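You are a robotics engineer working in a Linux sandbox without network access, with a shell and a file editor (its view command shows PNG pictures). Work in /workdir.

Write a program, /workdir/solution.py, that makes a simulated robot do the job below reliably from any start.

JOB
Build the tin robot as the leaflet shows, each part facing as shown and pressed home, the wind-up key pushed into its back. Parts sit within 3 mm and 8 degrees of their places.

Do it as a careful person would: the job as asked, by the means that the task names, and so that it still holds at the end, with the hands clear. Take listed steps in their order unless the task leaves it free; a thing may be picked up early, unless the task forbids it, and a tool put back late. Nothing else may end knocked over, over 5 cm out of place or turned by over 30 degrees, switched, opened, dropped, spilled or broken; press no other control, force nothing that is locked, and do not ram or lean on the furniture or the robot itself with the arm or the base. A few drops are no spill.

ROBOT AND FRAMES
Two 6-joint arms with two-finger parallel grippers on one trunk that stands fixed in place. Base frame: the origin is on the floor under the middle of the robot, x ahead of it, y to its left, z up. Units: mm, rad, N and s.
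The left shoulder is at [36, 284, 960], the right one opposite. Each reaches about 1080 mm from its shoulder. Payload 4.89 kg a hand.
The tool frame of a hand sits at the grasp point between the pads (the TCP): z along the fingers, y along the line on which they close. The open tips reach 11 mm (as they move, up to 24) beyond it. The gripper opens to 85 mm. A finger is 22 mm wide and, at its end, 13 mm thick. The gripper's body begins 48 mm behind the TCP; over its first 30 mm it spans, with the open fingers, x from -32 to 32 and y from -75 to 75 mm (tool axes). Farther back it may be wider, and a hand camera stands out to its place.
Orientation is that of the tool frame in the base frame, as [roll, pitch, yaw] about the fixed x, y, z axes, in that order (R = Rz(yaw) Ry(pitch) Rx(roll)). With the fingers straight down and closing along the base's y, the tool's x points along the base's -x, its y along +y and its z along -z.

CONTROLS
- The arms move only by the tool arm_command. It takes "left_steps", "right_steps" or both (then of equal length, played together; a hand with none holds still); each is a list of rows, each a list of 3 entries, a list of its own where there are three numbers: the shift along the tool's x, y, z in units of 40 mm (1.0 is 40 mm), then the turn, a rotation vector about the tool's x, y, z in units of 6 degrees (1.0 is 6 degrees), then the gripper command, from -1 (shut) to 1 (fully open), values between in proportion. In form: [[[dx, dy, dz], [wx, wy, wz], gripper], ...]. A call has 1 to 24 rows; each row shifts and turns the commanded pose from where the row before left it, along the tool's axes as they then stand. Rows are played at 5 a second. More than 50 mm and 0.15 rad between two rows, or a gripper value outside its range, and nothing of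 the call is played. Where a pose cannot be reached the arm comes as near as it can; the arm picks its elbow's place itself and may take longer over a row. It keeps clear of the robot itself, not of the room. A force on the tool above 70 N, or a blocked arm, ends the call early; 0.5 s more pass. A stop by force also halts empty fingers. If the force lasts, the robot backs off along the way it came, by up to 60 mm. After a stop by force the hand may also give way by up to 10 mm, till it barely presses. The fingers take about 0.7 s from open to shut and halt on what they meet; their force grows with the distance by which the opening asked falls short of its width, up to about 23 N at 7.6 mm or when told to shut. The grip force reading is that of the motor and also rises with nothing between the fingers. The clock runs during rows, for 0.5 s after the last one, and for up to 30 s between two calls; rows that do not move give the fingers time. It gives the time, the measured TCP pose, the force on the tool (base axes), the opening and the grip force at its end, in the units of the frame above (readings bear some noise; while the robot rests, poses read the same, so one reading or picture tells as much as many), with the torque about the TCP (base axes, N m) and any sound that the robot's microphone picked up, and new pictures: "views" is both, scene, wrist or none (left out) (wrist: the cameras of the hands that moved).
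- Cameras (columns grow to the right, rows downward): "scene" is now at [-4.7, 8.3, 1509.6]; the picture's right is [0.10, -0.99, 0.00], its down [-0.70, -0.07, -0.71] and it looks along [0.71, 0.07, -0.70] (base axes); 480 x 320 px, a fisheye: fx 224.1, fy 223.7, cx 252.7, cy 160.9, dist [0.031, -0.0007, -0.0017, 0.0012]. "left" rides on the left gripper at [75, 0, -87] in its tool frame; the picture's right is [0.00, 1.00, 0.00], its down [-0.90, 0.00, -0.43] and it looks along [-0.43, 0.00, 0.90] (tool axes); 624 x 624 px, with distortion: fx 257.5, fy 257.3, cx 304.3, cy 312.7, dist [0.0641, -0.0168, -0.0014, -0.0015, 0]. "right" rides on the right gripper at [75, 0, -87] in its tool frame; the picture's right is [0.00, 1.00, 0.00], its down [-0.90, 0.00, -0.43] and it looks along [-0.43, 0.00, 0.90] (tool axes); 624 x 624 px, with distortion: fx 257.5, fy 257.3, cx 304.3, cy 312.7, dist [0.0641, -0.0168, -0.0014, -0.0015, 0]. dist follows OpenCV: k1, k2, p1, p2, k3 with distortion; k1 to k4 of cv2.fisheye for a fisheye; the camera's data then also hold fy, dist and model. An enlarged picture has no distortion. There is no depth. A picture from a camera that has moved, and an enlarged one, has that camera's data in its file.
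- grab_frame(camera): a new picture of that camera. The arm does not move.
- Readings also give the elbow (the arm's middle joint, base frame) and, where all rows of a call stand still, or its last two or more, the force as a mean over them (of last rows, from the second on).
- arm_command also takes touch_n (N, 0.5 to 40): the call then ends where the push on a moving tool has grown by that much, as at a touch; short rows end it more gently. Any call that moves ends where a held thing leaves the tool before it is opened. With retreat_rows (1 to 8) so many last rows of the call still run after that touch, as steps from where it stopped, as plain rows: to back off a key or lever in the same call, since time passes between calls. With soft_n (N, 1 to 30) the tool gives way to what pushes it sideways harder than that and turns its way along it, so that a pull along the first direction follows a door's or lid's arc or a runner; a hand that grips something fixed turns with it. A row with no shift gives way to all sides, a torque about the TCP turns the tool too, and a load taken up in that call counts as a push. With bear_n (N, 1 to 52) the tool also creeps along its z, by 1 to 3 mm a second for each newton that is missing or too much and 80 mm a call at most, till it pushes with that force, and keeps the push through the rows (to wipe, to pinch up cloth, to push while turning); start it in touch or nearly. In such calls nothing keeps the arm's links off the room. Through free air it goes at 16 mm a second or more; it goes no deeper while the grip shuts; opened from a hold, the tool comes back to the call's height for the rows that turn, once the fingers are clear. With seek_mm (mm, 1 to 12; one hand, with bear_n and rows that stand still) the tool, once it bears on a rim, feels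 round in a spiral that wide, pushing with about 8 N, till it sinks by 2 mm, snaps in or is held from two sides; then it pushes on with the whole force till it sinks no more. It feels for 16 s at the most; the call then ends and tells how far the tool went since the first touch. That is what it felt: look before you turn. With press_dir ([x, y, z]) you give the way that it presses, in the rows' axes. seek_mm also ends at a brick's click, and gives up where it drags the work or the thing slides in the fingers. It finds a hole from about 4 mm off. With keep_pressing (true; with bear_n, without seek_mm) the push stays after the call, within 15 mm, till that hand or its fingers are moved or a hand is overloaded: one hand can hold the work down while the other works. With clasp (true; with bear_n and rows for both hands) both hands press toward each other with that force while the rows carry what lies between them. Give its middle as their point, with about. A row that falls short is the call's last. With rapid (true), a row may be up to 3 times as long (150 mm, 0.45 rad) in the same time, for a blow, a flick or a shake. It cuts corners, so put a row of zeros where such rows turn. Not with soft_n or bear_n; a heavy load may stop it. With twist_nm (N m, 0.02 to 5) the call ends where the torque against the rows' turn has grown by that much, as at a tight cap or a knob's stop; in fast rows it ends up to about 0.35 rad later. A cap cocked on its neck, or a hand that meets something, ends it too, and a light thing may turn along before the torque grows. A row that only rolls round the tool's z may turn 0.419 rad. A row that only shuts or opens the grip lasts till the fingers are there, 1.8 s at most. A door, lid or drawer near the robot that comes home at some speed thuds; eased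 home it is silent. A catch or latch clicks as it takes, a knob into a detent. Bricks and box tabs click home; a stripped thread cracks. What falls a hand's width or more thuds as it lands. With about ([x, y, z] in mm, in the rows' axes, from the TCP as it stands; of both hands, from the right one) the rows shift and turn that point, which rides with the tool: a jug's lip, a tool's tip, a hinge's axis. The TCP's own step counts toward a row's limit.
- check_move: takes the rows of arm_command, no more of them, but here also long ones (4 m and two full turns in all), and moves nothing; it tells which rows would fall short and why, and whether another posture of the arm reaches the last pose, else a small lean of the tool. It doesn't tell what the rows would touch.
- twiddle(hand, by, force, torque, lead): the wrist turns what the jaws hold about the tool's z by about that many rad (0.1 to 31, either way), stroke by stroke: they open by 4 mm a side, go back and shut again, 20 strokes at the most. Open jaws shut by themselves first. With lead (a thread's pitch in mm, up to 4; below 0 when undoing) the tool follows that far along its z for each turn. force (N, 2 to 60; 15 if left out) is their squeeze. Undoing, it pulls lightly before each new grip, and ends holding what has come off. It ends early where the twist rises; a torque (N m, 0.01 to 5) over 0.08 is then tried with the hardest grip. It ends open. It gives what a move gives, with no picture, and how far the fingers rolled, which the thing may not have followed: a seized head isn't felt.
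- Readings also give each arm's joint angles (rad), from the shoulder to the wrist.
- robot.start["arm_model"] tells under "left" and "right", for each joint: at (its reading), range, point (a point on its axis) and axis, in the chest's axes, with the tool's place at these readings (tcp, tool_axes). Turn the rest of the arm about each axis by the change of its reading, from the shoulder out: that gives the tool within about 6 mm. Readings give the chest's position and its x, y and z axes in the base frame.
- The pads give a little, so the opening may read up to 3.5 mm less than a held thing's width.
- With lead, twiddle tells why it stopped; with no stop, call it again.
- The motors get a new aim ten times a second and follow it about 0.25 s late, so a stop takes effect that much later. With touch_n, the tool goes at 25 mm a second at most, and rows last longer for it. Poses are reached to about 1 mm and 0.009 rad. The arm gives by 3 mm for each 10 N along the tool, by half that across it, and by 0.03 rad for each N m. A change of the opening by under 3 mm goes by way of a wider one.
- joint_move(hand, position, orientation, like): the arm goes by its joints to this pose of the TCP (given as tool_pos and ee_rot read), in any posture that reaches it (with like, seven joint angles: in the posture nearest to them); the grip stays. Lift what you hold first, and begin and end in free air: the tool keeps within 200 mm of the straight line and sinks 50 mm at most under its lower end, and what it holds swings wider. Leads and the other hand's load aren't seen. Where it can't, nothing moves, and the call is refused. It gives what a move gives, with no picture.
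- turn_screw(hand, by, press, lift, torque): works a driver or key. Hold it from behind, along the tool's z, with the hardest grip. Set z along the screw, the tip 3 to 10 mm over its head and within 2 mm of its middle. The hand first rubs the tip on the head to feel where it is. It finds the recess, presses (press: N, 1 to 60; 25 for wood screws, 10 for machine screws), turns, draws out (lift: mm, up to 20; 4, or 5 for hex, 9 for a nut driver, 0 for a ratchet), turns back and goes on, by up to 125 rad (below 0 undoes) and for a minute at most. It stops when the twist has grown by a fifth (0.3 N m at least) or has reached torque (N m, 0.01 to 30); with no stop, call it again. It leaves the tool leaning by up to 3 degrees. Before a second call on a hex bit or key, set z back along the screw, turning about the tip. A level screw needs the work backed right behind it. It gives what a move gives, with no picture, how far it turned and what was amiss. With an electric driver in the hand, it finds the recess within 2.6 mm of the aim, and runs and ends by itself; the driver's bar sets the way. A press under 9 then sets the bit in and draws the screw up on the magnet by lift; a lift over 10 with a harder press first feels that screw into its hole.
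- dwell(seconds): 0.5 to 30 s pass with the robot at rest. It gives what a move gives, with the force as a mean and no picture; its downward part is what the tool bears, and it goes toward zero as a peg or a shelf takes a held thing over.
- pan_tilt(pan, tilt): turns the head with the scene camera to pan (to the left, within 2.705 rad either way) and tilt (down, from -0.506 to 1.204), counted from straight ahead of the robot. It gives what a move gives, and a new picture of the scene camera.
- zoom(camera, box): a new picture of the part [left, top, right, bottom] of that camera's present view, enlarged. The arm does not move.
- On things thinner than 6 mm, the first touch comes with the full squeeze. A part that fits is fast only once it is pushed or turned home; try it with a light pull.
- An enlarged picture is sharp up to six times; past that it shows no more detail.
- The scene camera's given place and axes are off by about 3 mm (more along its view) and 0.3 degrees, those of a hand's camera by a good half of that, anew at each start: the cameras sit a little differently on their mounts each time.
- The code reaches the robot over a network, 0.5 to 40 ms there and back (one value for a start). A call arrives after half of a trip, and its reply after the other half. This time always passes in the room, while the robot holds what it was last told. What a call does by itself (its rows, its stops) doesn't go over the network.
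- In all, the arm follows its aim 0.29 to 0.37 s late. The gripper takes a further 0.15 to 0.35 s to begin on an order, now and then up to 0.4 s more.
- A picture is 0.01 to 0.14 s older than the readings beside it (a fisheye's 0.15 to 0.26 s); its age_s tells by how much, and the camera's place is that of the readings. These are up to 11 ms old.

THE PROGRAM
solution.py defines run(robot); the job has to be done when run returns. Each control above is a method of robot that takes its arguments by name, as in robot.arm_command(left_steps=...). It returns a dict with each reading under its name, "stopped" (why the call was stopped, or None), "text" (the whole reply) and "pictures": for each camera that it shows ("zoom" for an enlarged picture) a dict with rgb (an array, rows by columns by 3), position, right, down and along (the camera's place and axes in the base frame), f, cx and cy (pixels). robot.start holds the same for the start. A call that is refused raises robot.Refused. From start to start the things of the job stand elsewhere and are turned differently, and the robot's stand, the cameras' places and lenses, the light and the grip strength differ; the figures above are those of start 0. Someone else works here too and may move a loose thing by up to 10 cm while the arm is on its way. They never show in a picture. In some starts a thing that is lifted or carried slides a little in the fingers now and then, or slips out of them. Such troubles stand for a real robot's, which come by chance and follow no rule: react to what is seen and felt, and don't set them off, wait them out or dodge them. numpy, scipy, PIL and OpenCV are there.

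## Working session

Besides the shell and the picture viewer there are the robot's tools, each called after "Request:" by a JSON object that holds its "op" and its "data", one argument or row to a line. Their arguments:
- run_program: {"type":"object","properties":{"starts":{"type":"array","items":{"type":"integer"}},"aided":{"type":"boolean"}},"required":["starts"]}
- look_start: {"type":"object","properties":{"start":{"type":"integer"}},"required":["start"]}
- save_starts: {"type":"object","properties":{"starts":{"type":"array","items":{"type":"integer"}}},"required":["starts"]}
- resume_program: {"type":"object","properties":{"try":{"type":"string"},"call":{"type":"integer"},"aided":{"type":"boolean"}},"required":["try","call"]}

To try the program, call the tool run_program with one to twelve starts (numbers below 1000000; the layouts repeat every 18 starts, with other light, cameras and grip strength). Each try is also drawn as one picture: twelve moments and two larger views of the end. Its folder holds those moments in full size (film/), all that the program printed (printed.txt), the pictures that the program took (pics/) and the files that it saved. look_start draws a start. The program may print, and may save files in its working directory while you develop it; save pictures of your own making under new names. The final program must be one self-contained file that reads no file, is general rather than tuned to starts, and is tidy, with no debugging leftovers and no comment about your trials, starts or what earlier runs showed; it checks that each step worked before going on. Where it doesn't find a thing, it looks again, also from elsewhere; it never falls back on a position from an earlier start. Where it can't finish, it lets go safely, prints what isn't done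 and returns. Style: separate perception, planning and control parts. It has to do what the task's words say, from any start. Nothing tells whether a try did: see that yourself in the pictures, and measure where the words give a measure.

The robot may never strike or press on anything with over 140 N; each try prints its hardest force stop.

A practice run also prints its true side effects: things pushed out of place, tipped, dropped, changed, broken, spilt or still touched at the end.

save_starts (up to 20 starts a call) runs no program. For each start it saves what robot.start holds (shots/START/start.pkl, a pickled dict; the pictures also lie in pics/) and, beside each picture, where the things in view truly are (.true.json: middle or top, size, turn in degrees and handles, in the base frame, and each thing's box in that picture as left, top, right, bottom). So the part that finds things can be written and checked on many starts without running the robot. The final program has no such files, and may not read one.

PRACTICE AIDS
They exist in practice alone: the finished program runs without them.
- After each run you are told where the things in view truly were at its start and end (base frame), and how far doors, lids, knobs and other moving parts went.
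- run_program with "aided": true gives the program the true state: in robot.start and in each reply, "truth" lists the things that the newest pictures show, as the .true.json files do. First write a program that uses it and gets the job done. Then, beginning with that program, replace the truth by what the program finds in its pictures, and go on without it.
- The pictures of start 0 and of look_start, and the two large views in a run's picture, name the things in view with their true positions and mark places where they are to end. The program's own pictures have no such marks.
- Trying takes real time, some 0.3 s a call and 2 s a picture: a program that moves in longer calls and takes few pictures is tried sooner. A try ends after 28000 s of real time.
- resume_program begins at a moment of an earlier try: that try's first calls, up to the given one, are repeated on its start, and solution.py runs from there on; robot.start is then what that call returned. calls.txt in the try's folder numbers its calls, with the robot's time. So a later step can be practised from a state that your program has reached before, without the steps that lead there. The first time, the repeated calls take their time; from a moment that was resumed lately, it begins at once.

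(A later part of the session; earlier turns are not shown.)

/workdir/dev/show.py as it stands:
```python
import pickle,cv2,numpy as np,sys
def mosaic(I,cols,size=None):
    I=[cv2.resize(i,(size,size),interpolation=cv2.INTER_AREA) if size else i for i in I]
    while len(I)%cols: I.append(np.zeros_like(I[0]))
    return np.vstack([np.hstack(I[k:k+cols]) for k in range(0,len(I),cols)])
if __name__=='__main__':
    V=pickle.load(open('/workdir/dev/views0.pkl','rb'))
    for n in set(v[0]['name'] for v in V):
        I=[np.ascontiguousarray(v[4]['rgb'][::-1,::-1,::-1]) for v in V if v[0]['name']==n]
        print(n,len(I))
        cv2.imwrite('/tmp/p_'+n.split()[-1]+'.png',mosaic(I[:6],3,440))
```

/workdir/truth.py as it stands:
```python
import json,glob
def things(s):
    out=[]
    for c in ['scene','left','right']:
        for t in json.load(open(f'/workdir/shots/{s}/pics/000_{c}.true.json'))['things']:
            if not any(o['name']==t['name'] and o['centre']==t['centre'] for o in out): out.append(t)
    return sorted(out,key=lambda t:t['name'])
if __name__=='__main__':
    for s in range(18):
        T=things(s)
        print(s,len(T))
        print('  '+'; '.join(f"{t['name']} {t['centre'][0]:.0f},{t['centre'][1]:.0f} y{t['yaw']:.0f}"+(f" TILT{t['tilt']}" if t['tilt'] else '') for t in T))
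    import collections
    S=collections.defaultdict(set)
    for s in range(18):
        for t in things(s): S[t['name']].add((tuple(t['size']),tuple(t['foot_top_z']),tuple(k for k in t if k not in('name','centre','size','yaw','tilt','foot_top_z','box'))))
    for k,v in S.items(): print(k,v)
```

View /tmp/p_unit.png

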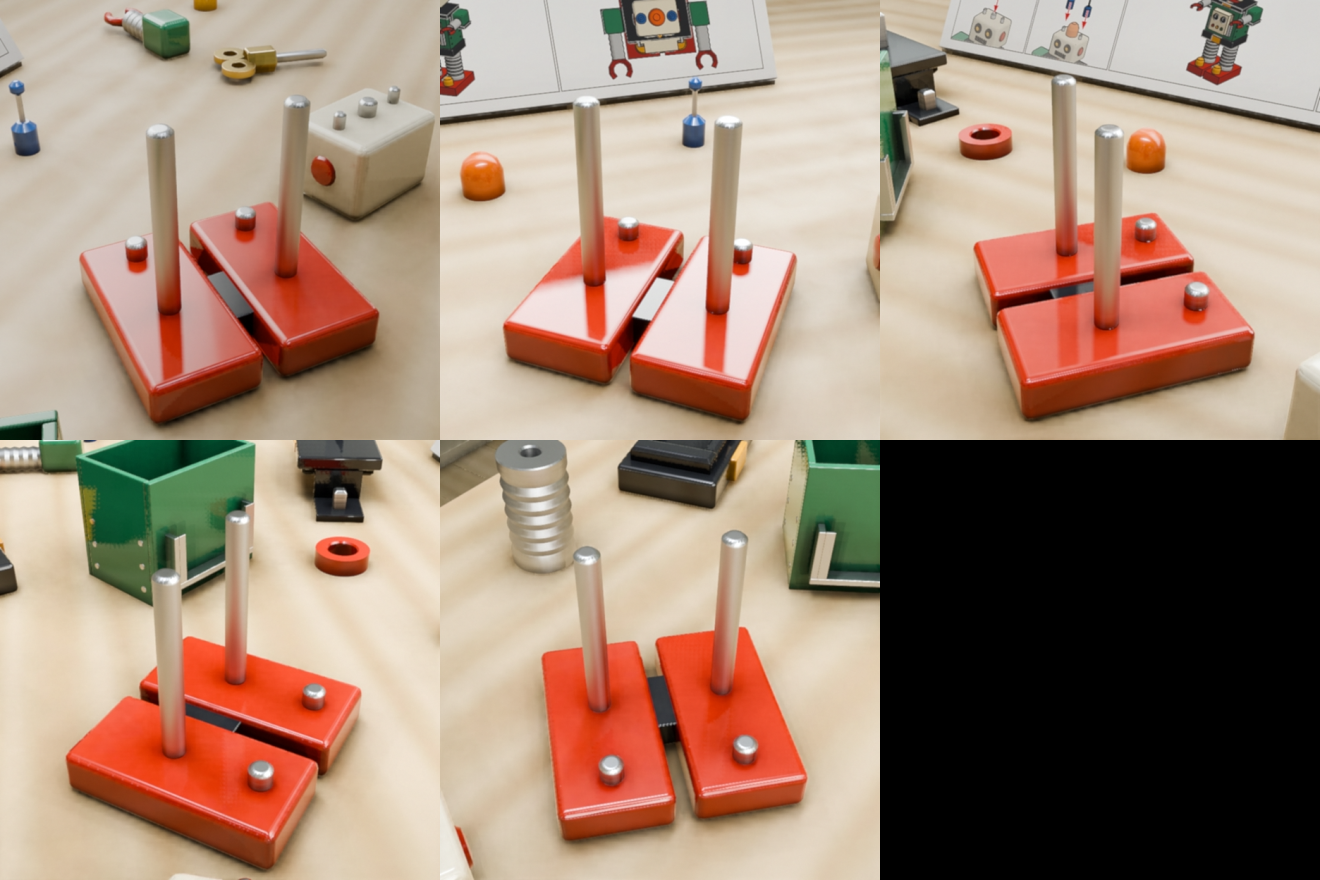

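View /tmp/p_block.png

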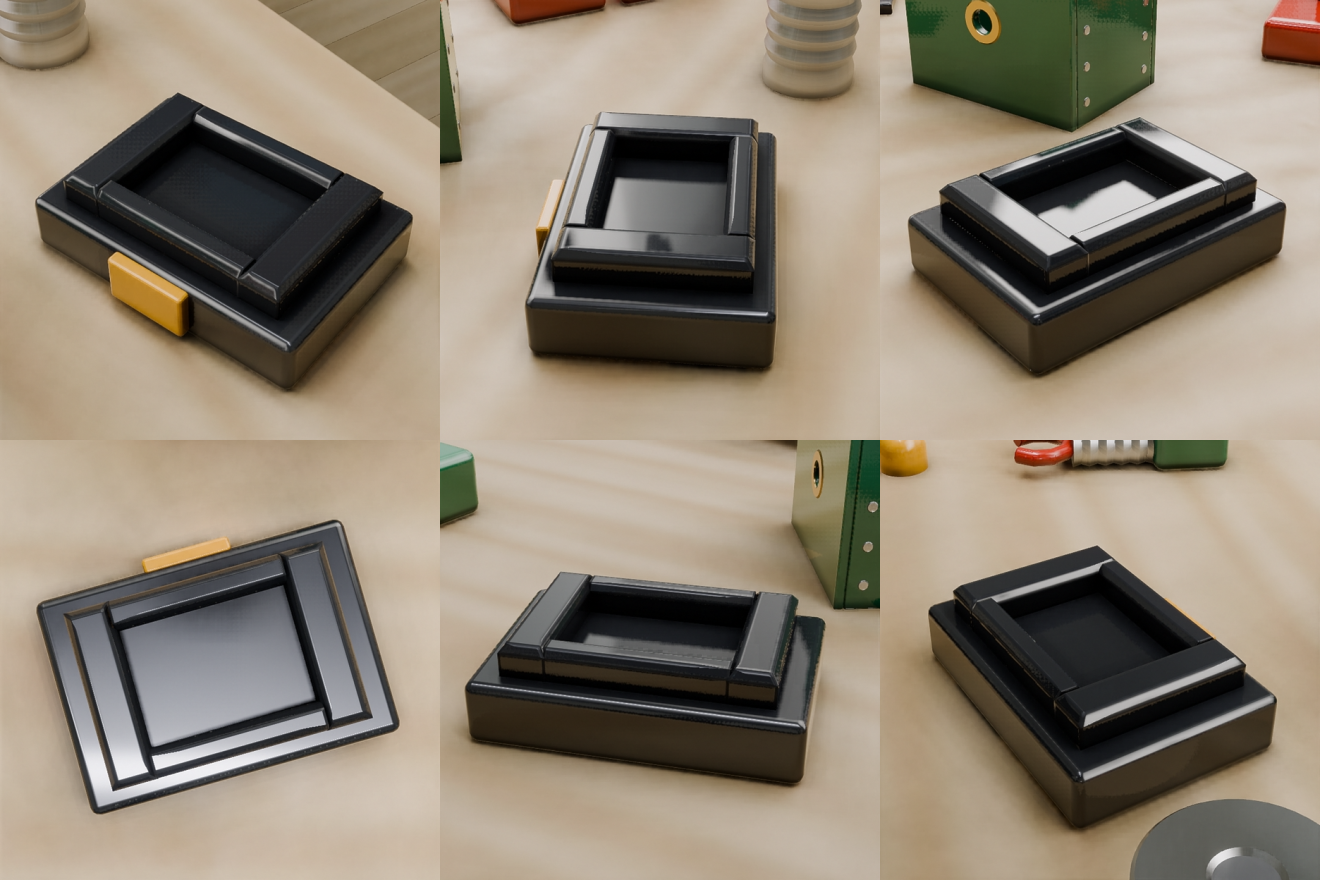

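View /tmp/p_shell.png

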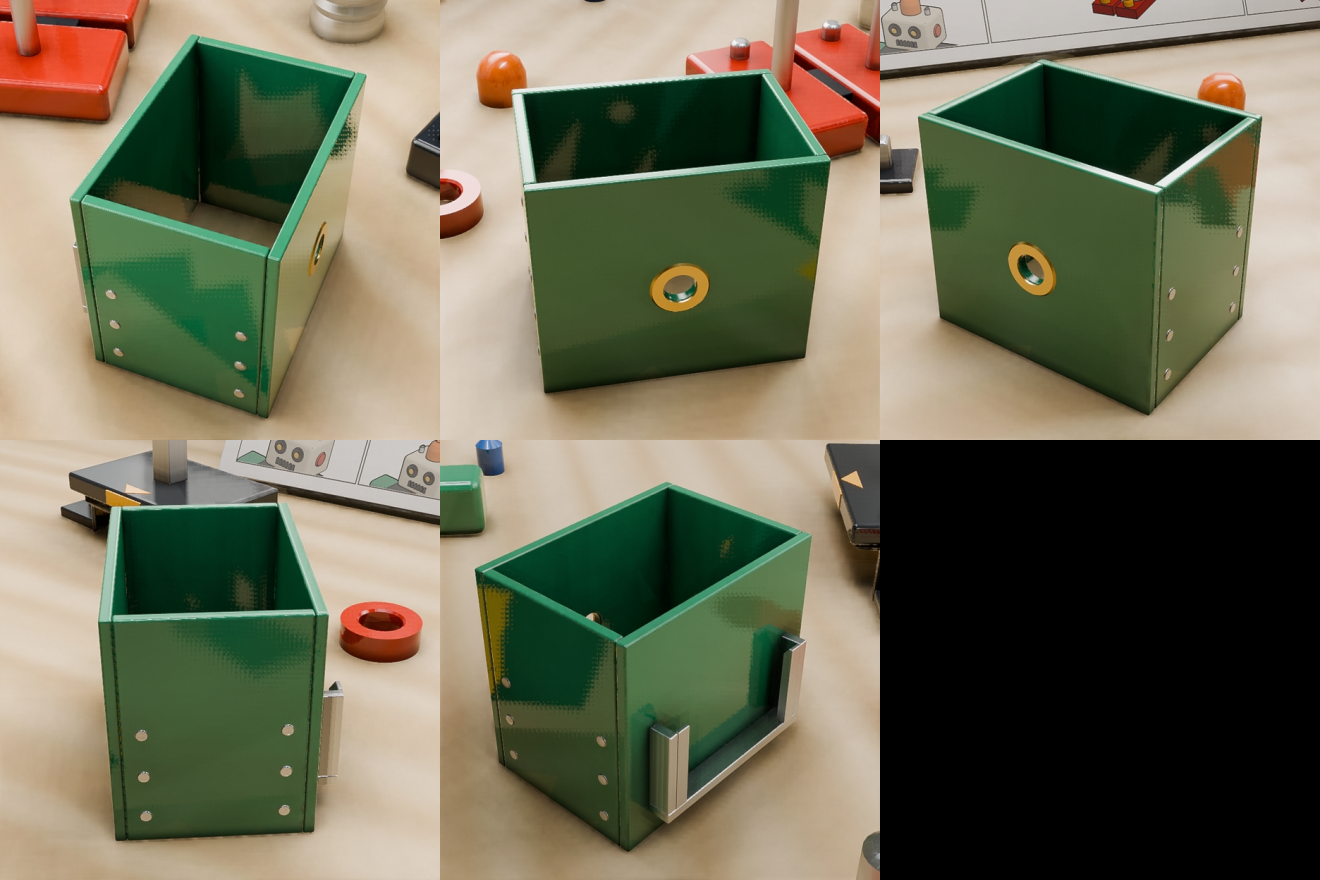

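View /tmp/p_motor.png

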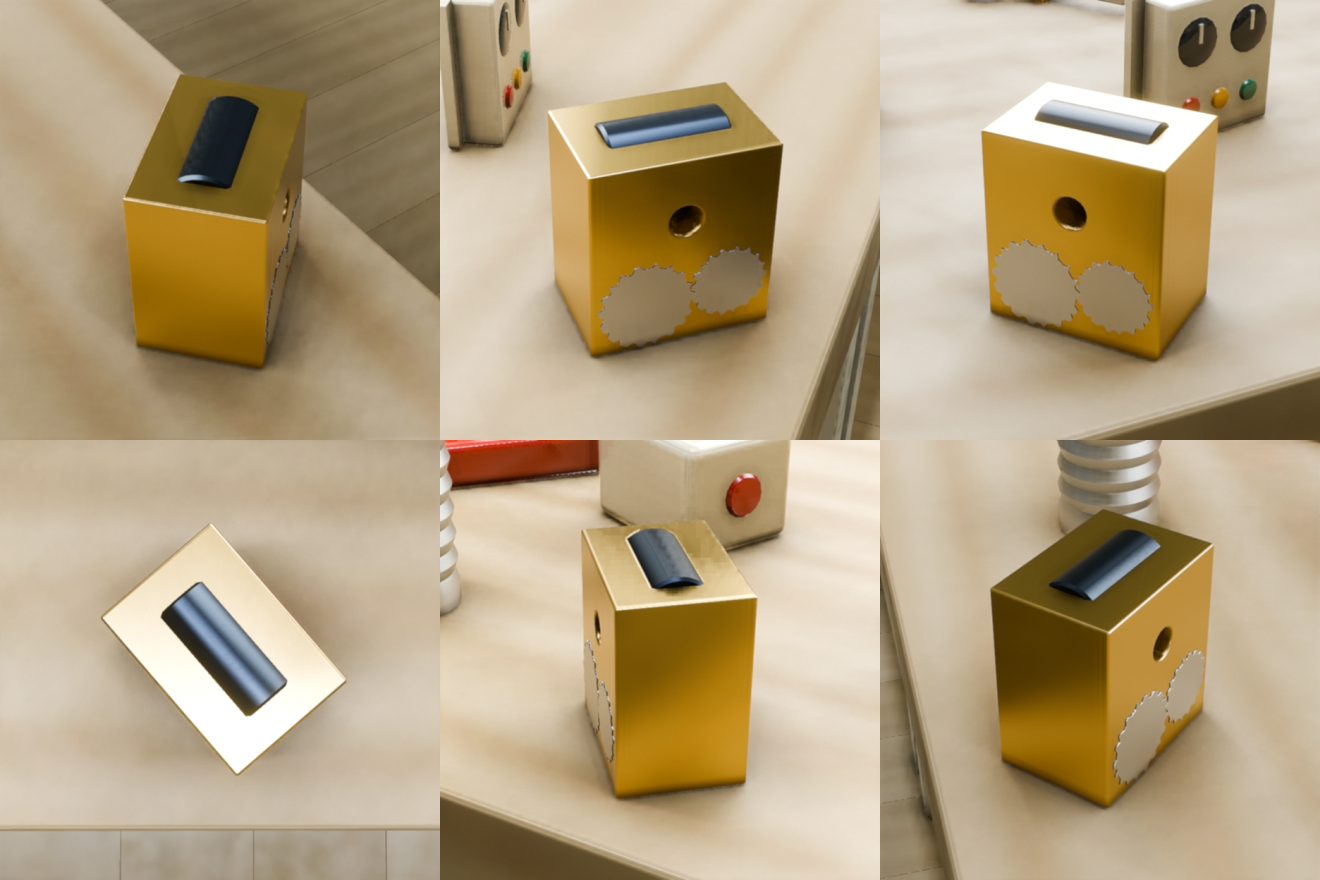

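```bash
cd /workdir; python3 -c "
import sys; sys.path.insert(0,'dev')
from show import *
V=pickle.load(open('/workdir/dev/views0.pkl','rb'))
g=lambda n:[np.ascontiguousarray(v[4]['rgb'][::-1,::-1,::-1]) for v in V if v[0]['name']==n]
cv2.imwrite('/tmp/a.png',mosaic(g('dial panel')[:7]+g('wind-up key'),4,380))
cv2.imwrite('/tmp/b.png',mosaic(g('shoulder yoke')+g('claw arm')[4:10]+g('robot head')[:3],4,380))
"
```

```text
(no output)
```

View /tmp/a.png

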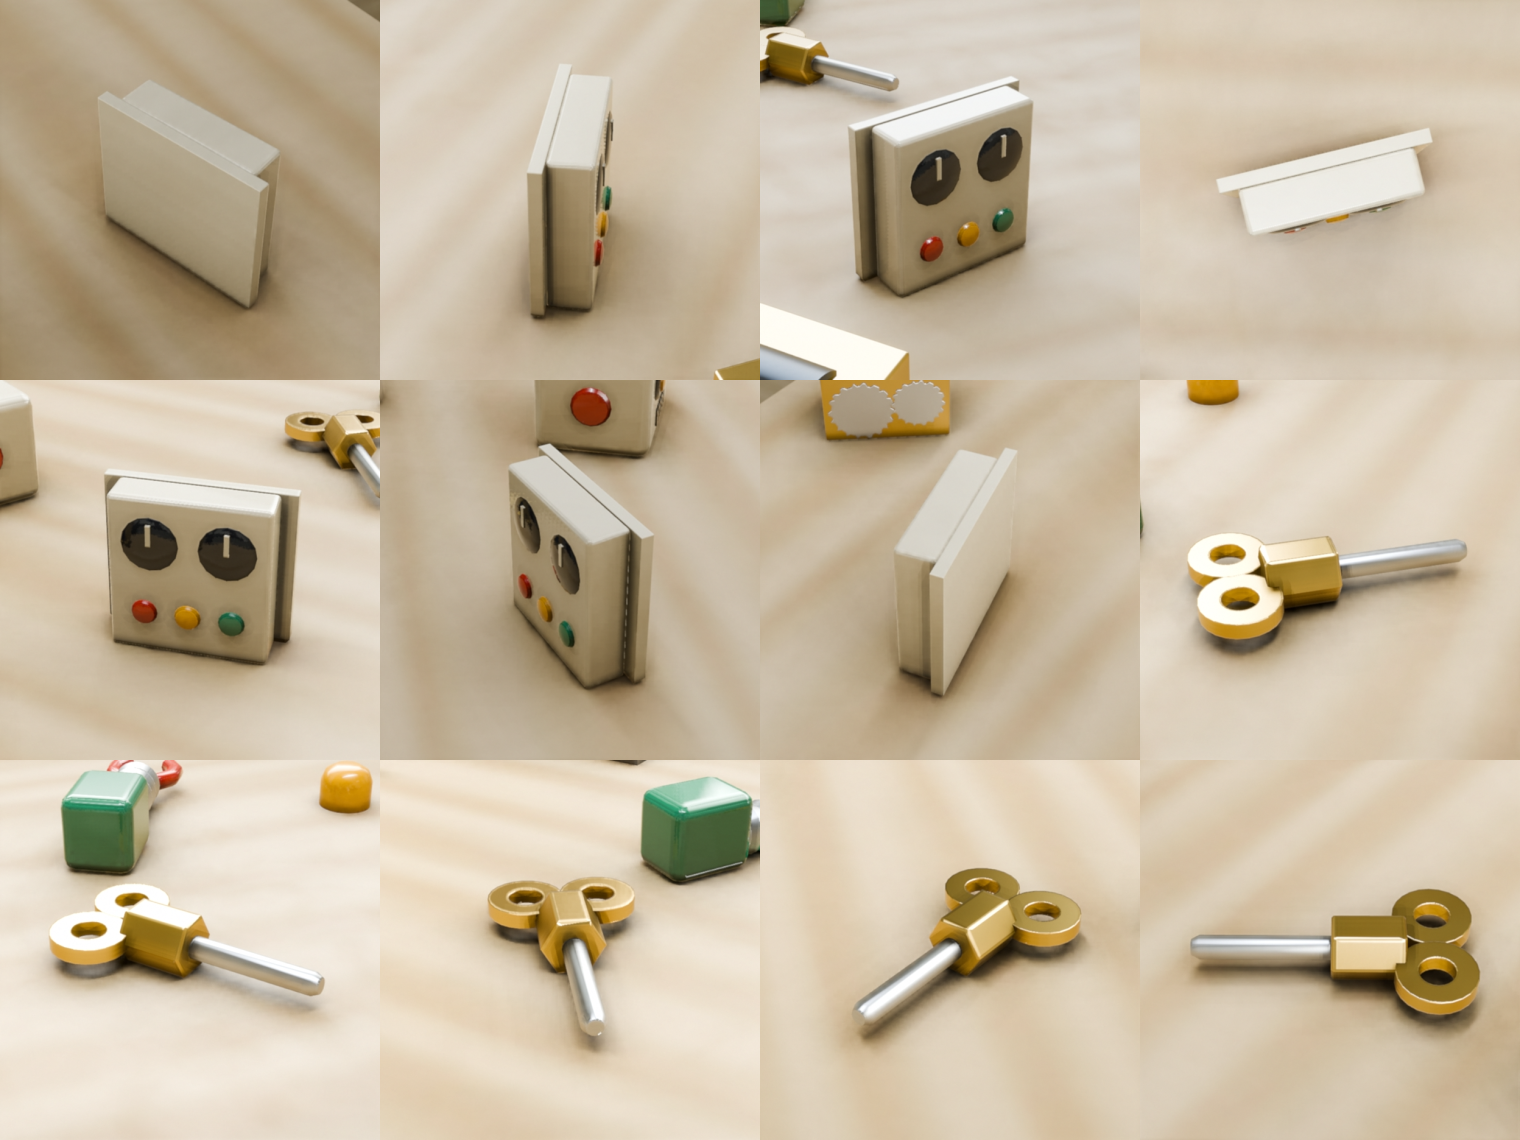

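View /tmp/b.png

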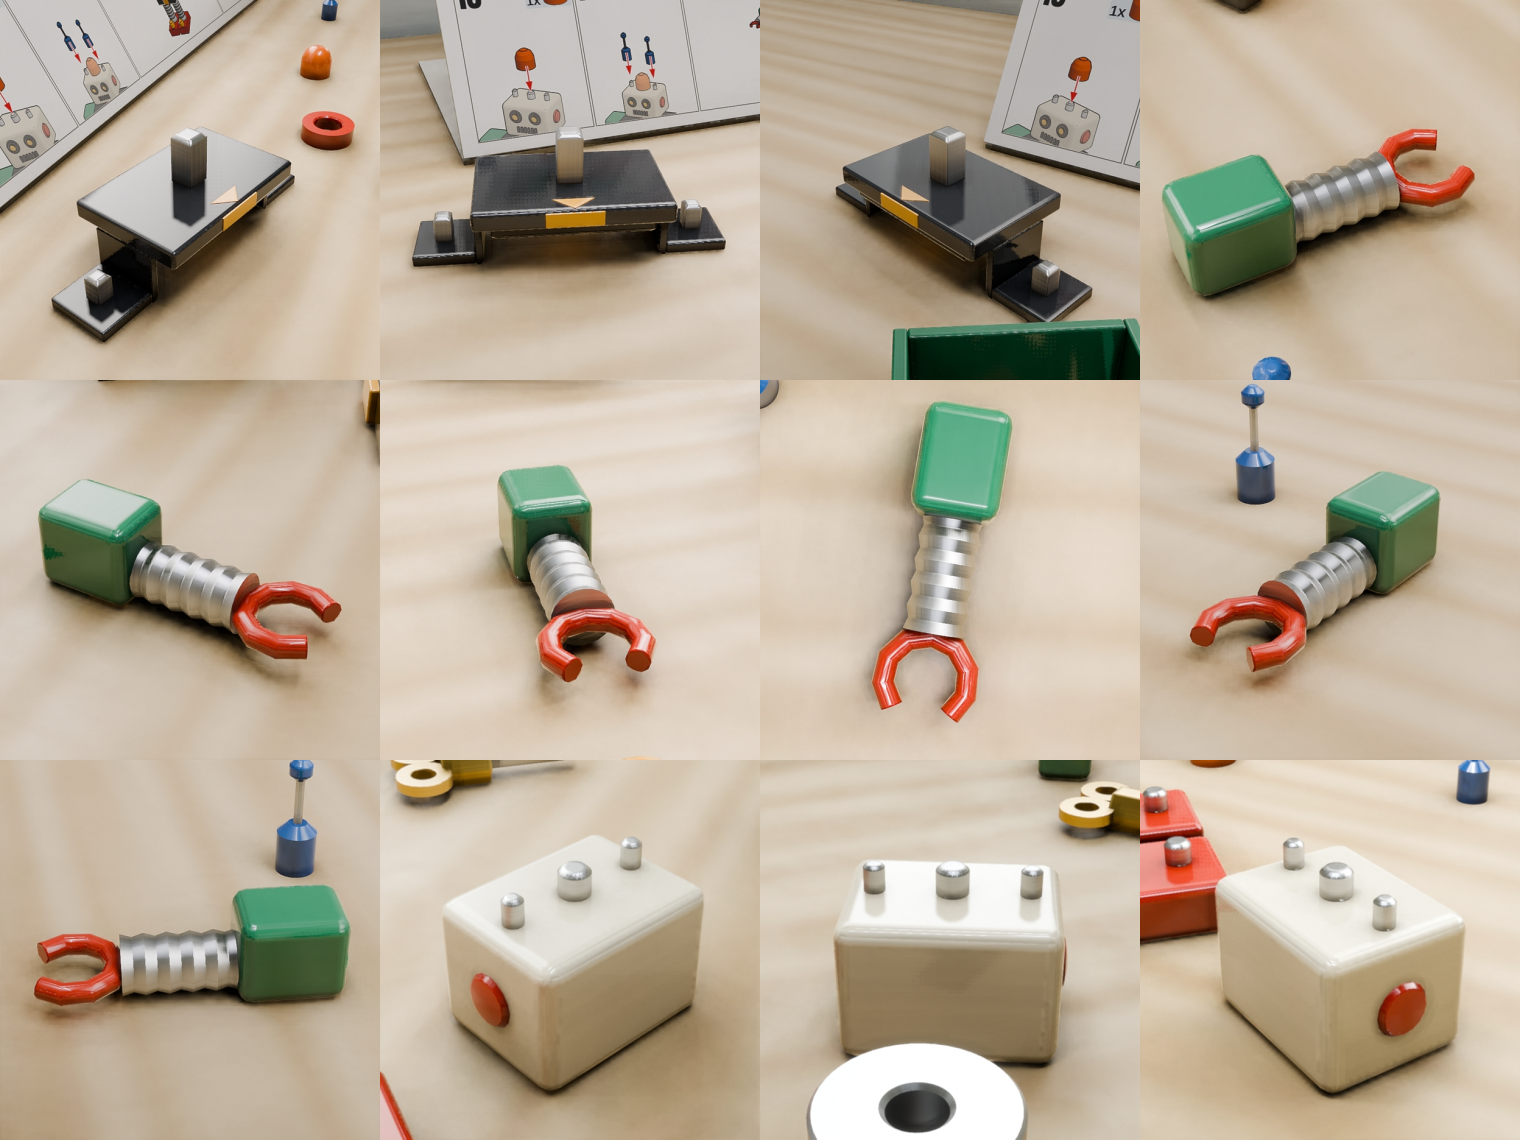

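```bash
cd /workdir
cat > dev/geom0.py <<'E'
import numpy as np, cv2, itertools
from scipy.spatial import ConvexHull
from scipy.spatial.transform import Rotation as Rot

def box(x, y, z, r=0.0):
    dirs = np.array([d for d in itertools.product((0, 1, 2), repeat=3) if max(d) == 2 and r > 0] or [(1, 1, 1)], float)
    if 0 < r < 2: dirs = np.array([d for d in itertools.product((0, 1), repeat=3) if max(d)], float)
    dirs /= np.linalg.norm(dirs, axis=1)[:, None]
    lo, hi = np.array([sorted(x), sorted(y), sorted(z)], float).T
    return np.vstack([(lo + hi) / 2 + np.array(s) * ((hi - lo) / 2 - r + r * dirs) for s in itertools.product((-1, 1), repeat=3)])

def lathe(profile, at=(0, 0, 0), axis='z', n=24, phase=0.0):
    a = np.arange(n) * 2 * np.pi / n + phase
    p = np.vstack([np.c_[r * np.cos(a), r * np.sin(a), np.full(n, h)] for r, h in profile])
    return p[:, {'z': [0, 1, 2], 'y': [0, 2, 1], 'x': [2, 0, 1]}[axis]] + at

def ring(r, h, at=(0,0,0), axis='z', n=24):
    return lathe([(r, h)], at, axis, n)

class Model:
    "solids: list of (colour, points); lines: list of (closed polygon points, normal)"
    def __init__(s, solids, lines=()):
        s.V = np.vstack([p for _, p in solids] + [p for p, _ in lines]); E = []; N = []; s.hulls = []; k = 0
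        for _, p in solids:
            h = ConvexHull(p)
            f, j = np.nonzero(h.neighbors > np.arange(len(h.neighbors))[:, None])
            n = np.stack([h.equations[f, :3], h.equations[h.neighbors[f, j], :3]], 1)
            e = np.c_[h.simplices[f, (j + 1) % 3], h.simplices[f, (j + 2) % 3]]
            keep = (n[:, 0] * n[:, 1]).sum(1) < 0.9999
            E.append(e[keep] + k); N.append(n[keep]); k += len(p)
            c = p.mean(0)
            s.hulls.append((c, np.linalg.norm(p - c, axis=1).max(), np.unique(h.equations.round(4), axis=0)))
        n0 = sum(map(len, E))
        for p, nrm in lines:
            i = np.arange(len(p)); E.append(np.c_[i, np.roll(i, 1)] + k); N.append(np.tile(np.array(nrm, float), (len(p), 2, 1))); k += len(p)
        s.E = np.vstack(E); s.N = np.vstack(N)
        s.sharp = (s.N[:, 0] * s.N[:, 1]).sum(1) < 0.55; s.sharp[n0:] = True
    def hidden(s, P, eye):
        D = eye - P; L = np.linalg.norm(D, axis=1); D = D / L[:, None]; out = np.zeros(len(P), bool)
        for c, r, pl in s.hulls:
            w = c - P; t = (w * D).sum(1)
            i = np.nonzero(~out & ((w * w).sum(1) - t * t < r * r) & (t > -r))[0]
            if not len(i): continue
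            s0 = P[i] @ pl[:, :3].T + pl[:, 3] + 0.08; sd = D[i] @ pl[:, :3].T
            sd[np.abs(sd) < 1e-9] = 1e-9
            t = -s0 / sd
            out[i] = np.maximum(np.where(sd < 0, t, 0).max(1), 0) < np.minimum(np.where(sd > 0, t, 1e9).min(1), L[i])
        return out
    def outline(s, eye, gap):
        A, B = s.V[s.E[:, 0]], s.V[s.E[:, 1]]
        f = np.einsum('nkj,nj->nk', s.N, eye - A) > 0
        rim = f[:, 0] != f[:, 1]
        i = np.nonzero(rim | (f[:, 0] & s.sharp))[0]
        L = np.linalg.norm(B[i] - A[i], axis=1); C = np.cumsum(L)
        u = np.arange(gap / 2, C[-1], gap); j = np.searchsorted(C, u); t = 1 - (C[j] - u) / L[j]; e = i[j]
        P = A[e] + (B[e] - A[e]) * t[:, None]
        v = ~s.hidden(P, eye); e, t, P = e[v], t[v], P[v]
        T = B[e] - A[e]
        return P, T / np.linalg.norm(T, axis=1)[:, None], rim[e], s.E[e], t

class View:
    def __init__(s, pic, delta=None):
        s.rgb = pic['rgb']; s.f = pic['f']; s.c = np.array([pic['cx'], pic['cy']])
        s.R0 = Rot.from_matrix(np.array([pic['right'], pic['down'], pic['along']]).T).as_matrix(); s.p0 = np.array(pic['position'], float); s.f0 = s.f
        s.set(np.zeros(7) if delta is None else delta)
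        g = cv2.GaussianBlur(np.sqrt(s.rgb.astype(np.float32) / 255), (0, 0), 0.8)
        s.g = g
    def set(s, d):
        s.R = s.R0 @ Rot.from_rotvec(d[3:6]).as_matrix(); s.p = s.p0 + s.R0 @ d[:3]; s.f = s.f0 * (1 + d[6])
    def project(s, P):
        x = (P - s.p) @ s.R
        return x[..., :2] / x[..., 2:] * s.f + s.c
    def profiles(s, uv, nrm, half):
        k = np.arange(-half - 1, half + 2, dtype=np.float32)
        q = (uv[:, None] + nrm[:, None] * k[:, None]).astype(np.float32)
        t = np.c_[-nrm[:, 1], nrm[:, 0]].astype(np.float32)[:, None]
        c = sum(cv2.remap(s.g, q[..., 0] + o * t[..., 0], q[..., 1] + o * t[..., 1], cv2.INTER_LINEAR, borderMode=cv2.BORDER_REPLICATE) for o in (-2, 0, 2)) / 3
        return np.linalg.norm(c[:, 2:] - c[:, :-2], axis=2)
E
cat > dev/models0.py <<'E'
from geom0 import *
def pin(r, z0, z1, at, c=1.0, axis='z'): return lathe([(r, z0), (r, z1 - c), (r - c, z1)], at, axis, 20)
def rect(x, y, z): return np.array([[x[0],y[0],z],[x[1],y[0],z],[x[1],y[1],z],[x[0],y[1],z]],float)
UP=(0,0,1); FRONT=(0,-1,0); BACK=(0,1,0)
def foot(xi=3,xo=41,hy=38,h=16,r=2,rx=22,ry=6,rr=4,rh=82,sx=22,sy=-24,sr=3.5,sh=22):
    S=[]
    for k in(-1,1):
        S+=[('red',box((k*xi,k*xo),(-hy,hy),(0,h),r)),('steel',pin(rr,h,rh,(k*rx,ry,0))),('steel',pin(sr,h,sh,(k*sx,sy,0)))]
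    return S,[]
def leg(ro=15,ri=13,h=54,hr=5,z0=4,pitch=7.7,w=1,rt=13.5):
    S=[('steel',lathe([(ri,0),(ri,h)]))]
    for i in range(7): z=z0+i*pitch; S.append(('steel',lathe([(ri,max(0,z-pitch/2)),(ro,z-w),(ro,z+w),(ri,min(h,z+pitch/2))])))
    return S,[(ring(hr,h),UP)]
def hip(hx=39,hy=27,h=16,r=1.9,ox=31.7,oy=21.7,ix=20.3,iy=14.3,top=24,bx=11,by=30,b0=2,b1=14,c=1.2):
    S=[('black',box((-hx,hx),(-hy,hy),(0,h),r)),('yellow',box((-bx,bx),(-by,-hy+1),(b0,b1),.8))]
    for k in(-1,1): S+=[('black',box((k*ix,k*ox),(-oy,oy),(h-2,top),c)),('black',box((-ix-2,ix+2),(k*iy,k*oy),(h-2,top),c))]
    return S,[]
def motor(hx=20,hy=14,h=42,hz=30,hr=4,dx=14,dy=5,dz=44):
    S=[('brass',box((-hx,hx),(-hy,hy),(0,h))),('black',np.vstack([rect((-dx,dx),(-dy,dy),h),rect((-dx,dx),(-dy*.6,dy*.6),h+(dz-h)*.7),rect((-dx,dx),(-.1,.1),dz)]))]
    return S,[(ring(hr,k*hy,(0,0,hz),'y'),(0,k,0)) for k in(-1,1)]
def chest(hx=35,hy=25,h=62,w=3,kz=30,kr=7.5,ki=4.3,ro=27.5,ri=21.5,ry=31.5,r0=6,r1=36,r2=8):
    S=[]
    for k in(-1,1): S+=[('green',box((-hx,hx),(k*hy,k*(hy-w)),(0,h))),('green',box((k*hx,k*(hx-w)),(-hy+w,hy-w),(0,h))),('steel',box((k*ri,k*ro),(-ry,-hy),(r0,r1)))]
    S+=[('steel',box((-ri,ri),(-ry,-hy),(r0,r2)))]
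    return S,[(ring(kr,hy+.4,(0,0,kz),'y'),BACK),(ring(ki,hy+.4,(0,0,kz),'y'),BACK)]
def panel(px=24,pt=3,h=42,bx=20,by=12.5,b0=0,b1=41,r=1.5,dx=10,dz=28,dr=7,lx=11,lz=10,lr=3):
    S=[('cream',box((-px,px),(-pt,0),(0,h))),('cream',box((-bx,bx),(-by,-pt+2),(b0,b1),r))]
    S+=[('black',lathe([(dr,-by-.5),(dr,-by+.5)],(k*dx,0,dz),'y')) for k in(-1,1)]
    S+=[(c,lathe([(lr,-by-1),(lr,-by+.5)],(k*lx,0,lz),'y',12)) for k,c in zip((-1,0,1),('red','yellow','green'))]
    return S,[]
def key(hr=8,h0=0,h1=18,sr=3,sl=32,bx=9,by=26.5,br=9.5,bt=2,bi=4.5,z=7):
    S=[('brass',lathe([(hr,h0),(hr,h1)],(0,0,z),'y',6)),('steel',lathe([(sr-1,-sl),(sr,-sl+1),(sr,0)],(0,0,z),'y',16))]
    S+=[('brass',lathe([(br,z-bt),(br,z+bt)],(k*bx,by,0))) for k in(-1,1)]
    return S,[(ring(bi,z+bt,(k*bx,by,0)),UP) for k in(-1,1)]
def yoke(hx=39,hy=25,z0=24,z1=31,nx=5,nz=51,wi=36,wo=39,sy=15,sx=64,st=4,px=52,pw=4,pz=14,mx=11,m0=25,m1=30,tx=7,t0=-23,t1=-15):
    S=[('black',box((-hx,hx),(-hy,hy),(z0,z1),.8)),('steel',box((-nx,nx),(-nx,nx),(z1-2,nz),1))]
    for k in(-1,1): S+=[('black',box((k*wi,k*wo),(-sy,sy),(0,z0+1))),('black',box((k*wi,k*sx),(-sy,sy),(0,st),.5)),('steel',box((k*px-pw,k*px+pw),(-pw,pw),(st-2,pz),1))]
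    S+=[('yellow',box((-mx,mx),(-hy-.3,-hy+1),(m0,m1))),('yellow',np.array([[x,y,z] for z in(z1-1,z1+.2) for x,y in((0,t0),(-tx,t1),(tx,t1))]))]
    return S,[]
def arm(hx=11,hy=15,h=24,r=3,az=12,ar=8,al=43,cy=-55,cr=11,ct=2.7,a1=2.5):
    S=[('green',box((-hx,hx),(-hy,hy),(0,h),r)),('steel',lathe([(ar,-hy),(ar,-al)],(0,0,az),'y',16))]
    A=np.linspace(-a1,a1,9); t=np.arange(8)*np.pi/4
    C=[np.c_[(cr+ct*np.cos(t))*np.sin(a),cy+(cr+ct*np.cos(t))*np.cos(a),az+ct*np.sin(t)] for a in A]
    return S+[('red',np.vstack(C[i:i+2])) for i in range(8)],[]
def collar(r=13.5,h=9,ri=8): return [('red',lathe([(r,0),(r,h)],n=32))],[(ring(ri,h),UP)]
def head(hx=24,hy=19,h=36,r=3,cr=4,cz=43,px=17,pr=2.5,pz=43,ez=18,er=6.5,ex=26,ix=10,iz=23,ir=6.5,iy=20.5):
    S=[('cream',box((-hx,hx),(-hy,hy),(0,h),r)),('steel',pin(cr,h,cz,(0,0,0)))]
    for k in(-1,1): S+=[('steel',pin(pr,h,pz,(k*px,0,0),.8)),('red',lathe([(er,k*(hx-1)),(er,k*(ex-.7)),(er-.7,k*ex)],(0,0,ez),'x')),('steel',lathe([(ir,-hy+1),(ir,-iy)],(k*ix,0,iz),'y'))]
    return S,[]
def lamp(r=9,z1=9,r2=7.5,z2=12.3,r3=4,h=14): return [('yellow',lathe([(r,0),(r,z1),(r2,z2),(r3,h)]))],[]
def beacon(r=10,z1=10,r2=8,z2=16,r3=3.5,h=19): return [('orange',lathe([(r,0),(r,z1),(r2,z2),(r3,h)]))],[]
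def aerial(r=6,z1=14,z2=17,r2=2,sr=1.3,br=3.5,bz=33.5,h=37):
    return [('blue',lathe([(r,0),(r,z1),(r2,z2)])),('steel',lathe([(sr,z2),(sr,bz)],n=10)),('blue',lathe([(1.5,2*bz-h),(br,bz-1),(br,bz+1),(1.5,h)],n=16))],[]
FN={'robot foot unit':foot,'ribbed leg':leg,'hip block':hip,'clockwork motor':motor,'chest shell':chest,'dial panel':panel,'wind-up key':key,'shoulder yoke':yoke,'claw arm':arm,'neck collar':collar,'robot head':head,'toe lamp':lamp,'head beacon':beacon,'aerial':aerial}
E
cat > dev/ba0.py <<'E'
import pickle,inspect,sys,os
from models0 import *
from show import mosaic
np.set_printoptions(precision=2,suppress=True,linewidth=200)
def Rz(a): return Rot.from_euler('z',a).as_matrix()
def defaults(fn): return {k:float(v.default) for k,v in inspect.signature(fn).parameters.items()}
def verts(fn,par): S,L=fn(**par); return np.vstack([p for _,p in S]+[p for p,_ in L])
def load(files):
    things={};obs=[]
    for f in files:
      for t,h,az,el,z,_ in pickle.load(open(f,'rb')):
        k=(f,t['name'],tuple(t['centre']))
        if k not in things:
            V=verts(FN[t['name']],{}); c=(V.min(0)+V.max(0))/2; y=np.radians(t['yaw'])
            things[k]=np.r_[(np.array(t['centre'])-Rz(y)@c)[:2],y]
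        obs.append((k,(f,h),View(z)))
    return things,obs
def run(things,obs,dims,cams,sched,fitdims):
  for sig,free in sched:
    idx={};n=0
    for k in things: idx[k]=n;n+=3
    for k in cams: idx[k]=n;n+=7
    for k in dims: idx[k]=n;n+=len(dims[k])
    H=np.zeros((n,n));g=np.zeros(n);res={}
    M={k:Model(*FN[k](**dims[k])) for k in dims}
    dV={k:np.array([(verts(FN[k],{**dims[k],a:dims[k][a]+1e-3})-M[k].V)/1e-3 for a in dims[k]]) for k in dims}
    for k,c,v in obs:
        v.set(cams[c]); x=things[k]; R=Rz(x[2]); p=np.r_[x[:2],740]; m=M[k[1]]
        P,T,rim,E,t=m.outline((v.p-p)@R,0.8)
        W=P@R.T+p; uv=v.project(W); tt=v.project(W+0.1*T@R.T)-uv; nn=np.c_[-tt[:,1],tt[:,0]]; nn/=np.linalg.norm(nn,axis=1)[:,None]+1e-9
        sc=v.f/((p-v.p)@v.R[:,2]); s=max(sig*sc,1.0); half=int(3*s)+2
        pr=v.profiles(uv,nn,half); d=np.arange(-half,half+1)
        pk=pr**2/(pr.max(1,keepdims=True)**2+0.03**2)
        w=pk**2*np.exp(-d**2/2/s**2); sw=w.sum(1)+1e-9; mu=(w*d).sum(1)/sw
        w=pk**2*np.exp(-(d-mu[:,None])**2/2/(max(s/2,1.2))**2); mu=(w*d).sum(1)/(w.sum(1)+1e-9)
        wt=sw/(sw+0.3)*np.where(rim,1,0.4)*((uv>2)&(uv<621)).all(1)*np.where(P[:,2]<1.0,0.3,1)/(1+(mu/s)**2)/sc**2
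        X=(W-v.p)@v.R; Jc=np.c_[nn*v.f/X[:,2:],-(nn*X[:,:2]).sum(1)*v.f/X[:,2]**2]; Jw=Jc@v.R.T
        Jp=np.c_[Jw[:,:2],np.cross(W-p,Jw)[:,2]]
        Jk=np.c_[-Jc,-np.cross(X,Jc),(nn*(uv-v.c)).sum(1)]
        dP=dV[k[1]][:,E[:,0]]*(1-t[:,None])+dV[k[1]][:,E[:,1]]*t[:,None]
        Jd=np.einsum('anj,nj->na',dP,Jw@R)*(free and k[1] in fitdims)
        J=np.c_[Jp,Jk,Jd]; I=np.r_[idx[k]+np.arange(3),idx[c]+np.arange(7),idx[k[1]]+np.arange(Jd.shape[1])]
        H[np.ix_(I,I)]+=J.T@(J*wt[:,None]); g[I]+=J.T@(wt*mu)
        res.setdefault(k[1],[]).append(np.sqrt((wt*mu**2).sum()/wt.sum())/sc)
    D=np.ones(n)*1.0
    for k in things: D[idx[k]+2]=500
    for k in cams: D[idx[k]:idx[k]+7]=[.1,.1,.1,1e3,1e3,1e3,1e4]
    dx=np.linalg.solve(H+np.diag(D),g)
    for k in things: things[k]=things[k]+dx[idx[k]:idx[k]+3]
    for k in cams: cams[k]=cams[k]+dx[idx[k]:idx[k]+7]
    for k in dims:
        for i,a in enumerate(dims[k]): dims[k][a]+=dx[idx[k]+i]
  print({k:round(float(np.mean(v)),2) for k,v in res.items()})
def draw(things,obs,dims,cams,name,size=500):
    I=[];m=Model(*FN[name](**dims[name]))
    for k,c,v in obs:
        if k[1]!=name: continue
        v.set(cams[c]); x=things[k]; R=Rz(x[2]); p=np.r_[x[:2],740]
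        P=m.outline((v.p-p)@R,0.7)[0]; im=np.ascontiguousarray(v.rgb[:,:,::-1])
        for u in v.project(P@R.T+p): cv2.circle(im,tuple((u*16).astype(int)),14,(255,0,255),-1,cv2.LINE_AA,4)
        uv=v.project(P@R.T+p); c0=(uv.min(0)+uv.max(0))/2; hh=(uv.max(0)-uv.min(0)).max()/2+14
        I.append(cv2.resize(cv2.getRectSubPix(im,(int(2*hh),int(2*hh)),tuple(c0))[::-1,::-1],(size,size),interpolation=cv2.INTER_AREA))
    return I
if __name__=='__main__':
    things,obs=load(['views0.pkl'])
    dims={k[1]:defaults(FN[k[1]]) for k in things}; cams={c:np.zeros(7) for _,c,_ in obs}
    run(things,obs,dims,cams,[(2,0)]*4+[(1.2,0)]*3+[(1.2,1)]*4+[(.7,1)]*4+[(.4,1)]*4+[(.25,1)]*3,dims)
    for c in cams: print(c,cams[c][:3],np.degrees(cams[c][3:6]),cams[c][6])
    for k in dims: print(k,' '.join(f'{a}={v:.2f}' for a,v in dims[k].items()))
    for k in things: print(k[1:],things[k][:2],np.degrees(things[k][2]).round(1))
    pickle.dump((things,dims,cams),open('fit0.pkl','wb'))
    cv2.imwrite('/tmp/a.png',mosaic(sum([draw(things,obs,dims,cams,n,380)[k:k+1] for n,k in zip(dims,[1]*20)],[]),4))
E
cd dev; time python3 ba0.py
```

```text
{'dial panel': 0.17, 'clockwork motor': 0.13, 'ribbed leg': 0.19, 'toe lamp': 0.14, 'claw arm': 0.17, 'wind-up key': 0.12, 'robot head': 0.11, 'robot foot unit': 0.14, 'head beacon': 0.11, 'chest shell': 0.14, 'hip block': 0.16, 'neck collar': 0.08, 'shoulder yoke': 0.14}
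('views0.pkl', 'right') [-0.03 -0.33  5.25] [-0.08  0.37 -0.57] -0.004360877366367804
('views0.pkl', 'left') [-0.69 -0.45  3.1 ] [-0.19  0.17 -0.17] -0.018488451416561462
dial panel px=23.97 pt=3.33 h=40.35 bx=19.65 by=13.42 b0=-0.16 b1=40.79 r=-0.56 dx=9.53 dz=29.93 dr=7.00 lx=11.02 lz=10.91 lr=3.19
clockwork motor hx=19.82 hy=13.76 h=44.07 hz=30.33 hr=3.46 dx=12.70 dy=5.18 dz=46.25
ribbed leg ro=14.53 ri=14.78 h=53.97 hr=4.79 z0=6.97 pitch=7.00 w=3.31 rt=13.50
toe lamp r=8.80 z1=8.38 r2=7.68 z2=11.83 r3=3.84 h=13.53
claw arm hx=10.78 hy=13.80 h=23.94 r=3.84 az=8.14 ar=7.76 al=43.13 cy=-54.61 cr=11.16 ct=2.65 a1=2.44
wind-up key hr=7.95 h0=0.27 h1=17.96 sr=2.90 sl=33.93 bx=9.51 by=25.10 br=9.93 bt=2.01 bi=4.37 z=7.03
robot head hx=25.84 hy=19.75 h=36.03 r=3.67 cr=3.97 cz=42.85 px=18.56 pr=2.57 pz=42.85 ez=18.11 er=6.63 ex=27.36 ix=11.05 iz=22.53 ir=6.89 iy=19.70
robot foot unit xi=3.29 xo=40.44 hy=37.26 h=15.96 r=2.00 rx=22.07 ry=6.30 rr=3.93 rh=82.02 sx=22.04 sy=-24.96 sr=3.79 sh=22.95
head beacon r=9.82 z1=10.17 r2=8.23 z2=15.31 r3=4.65 h=18.65
chest shell hx=34.87 hy=24.80 h=61.74 w=2.64 kz=29.75 kr=7.06 ki=4.19 ro=26.70 ri=19.24 ry=30.47 r0=10.52 r1=34.20 r2=10.70
hip block hx=37.61 hy=26.03 h=14.69 r=-1.12 ox=31.94 oy=21.46 ix=20.75 iy=15.22 top=23.29 bx=14.00 by=27.54 b0=-2.35 b1=9.88 c=1.01
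neck collar r=14.06 h=9.01 ri=8.40
shoulder yoke hx=38.33 hy=24.78 z0=22.18 z1=30.04 nx=5.20 nz=50.36 wi=35.81 wo=38.86 sy=13.65 sx=63.95 st=5.04 px=52.14 pw=3.76 pz=14.95 mx=11.05 m0=22.76 m1=29.45 tx=8.11 t0=-23.83 t1=-16.70
('dial panel', (748.0, -269.0, 761.0)) [ 755.02 -266.52] -75.8
('clockwork motor', (674.0, -205.0, 762.0)) [ 674.57 -204.19] 41.2
('ribbed leg', (702.0, -110.0, 767.0)) [ 702.31 -109.34] 174.9
('toe lamp', (952.0, -361.0, 747.0)) [ 951.91 -361.03] 170.2
('claw arm', (963.0, -284.0, 752.0)) [ 941.54 -270.05] 58.2
('wind-up key', (869.0, -268.0, 747.0)) [ 868.93 -268.05] -53.6
('robot head', (791.0, -153.0, 761.0)) [ 791.44 -152.91] 64.1
('robot foot unit', (818.0, -50.0, 781.0)) [818.41 -49.51] 47.4
('head beacon', (939.0, -11.0, 749.0)) [939.42 -10.71] -31.8
('ribbed leg', (708.0, 6.0, 767.0)) [706.92   6.51] 36.1
('chest shell', (832.0, 89.0, 771.0)) [829.36  91.58] 32.3
('hip block', (718.0, 115.0, 752.0)) [715.54 114.67] 106.1
('claw arm', (763.0, 250.0, 752.0)) [788.11 246.54] -99.2
('toe lamp', (686.0, 268.0, 747.0)) [685.04 268.43] 17.8
('neck collar', (916.0, 71.0, 744.0)) [915.49  70.97] -14.0
('shoulder yoke', (955.0, 179.0, 765.0)) [953.68 178.73] -107.7
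real	0m30.386s
user	0m38.834s
sys	0m1.107s
```

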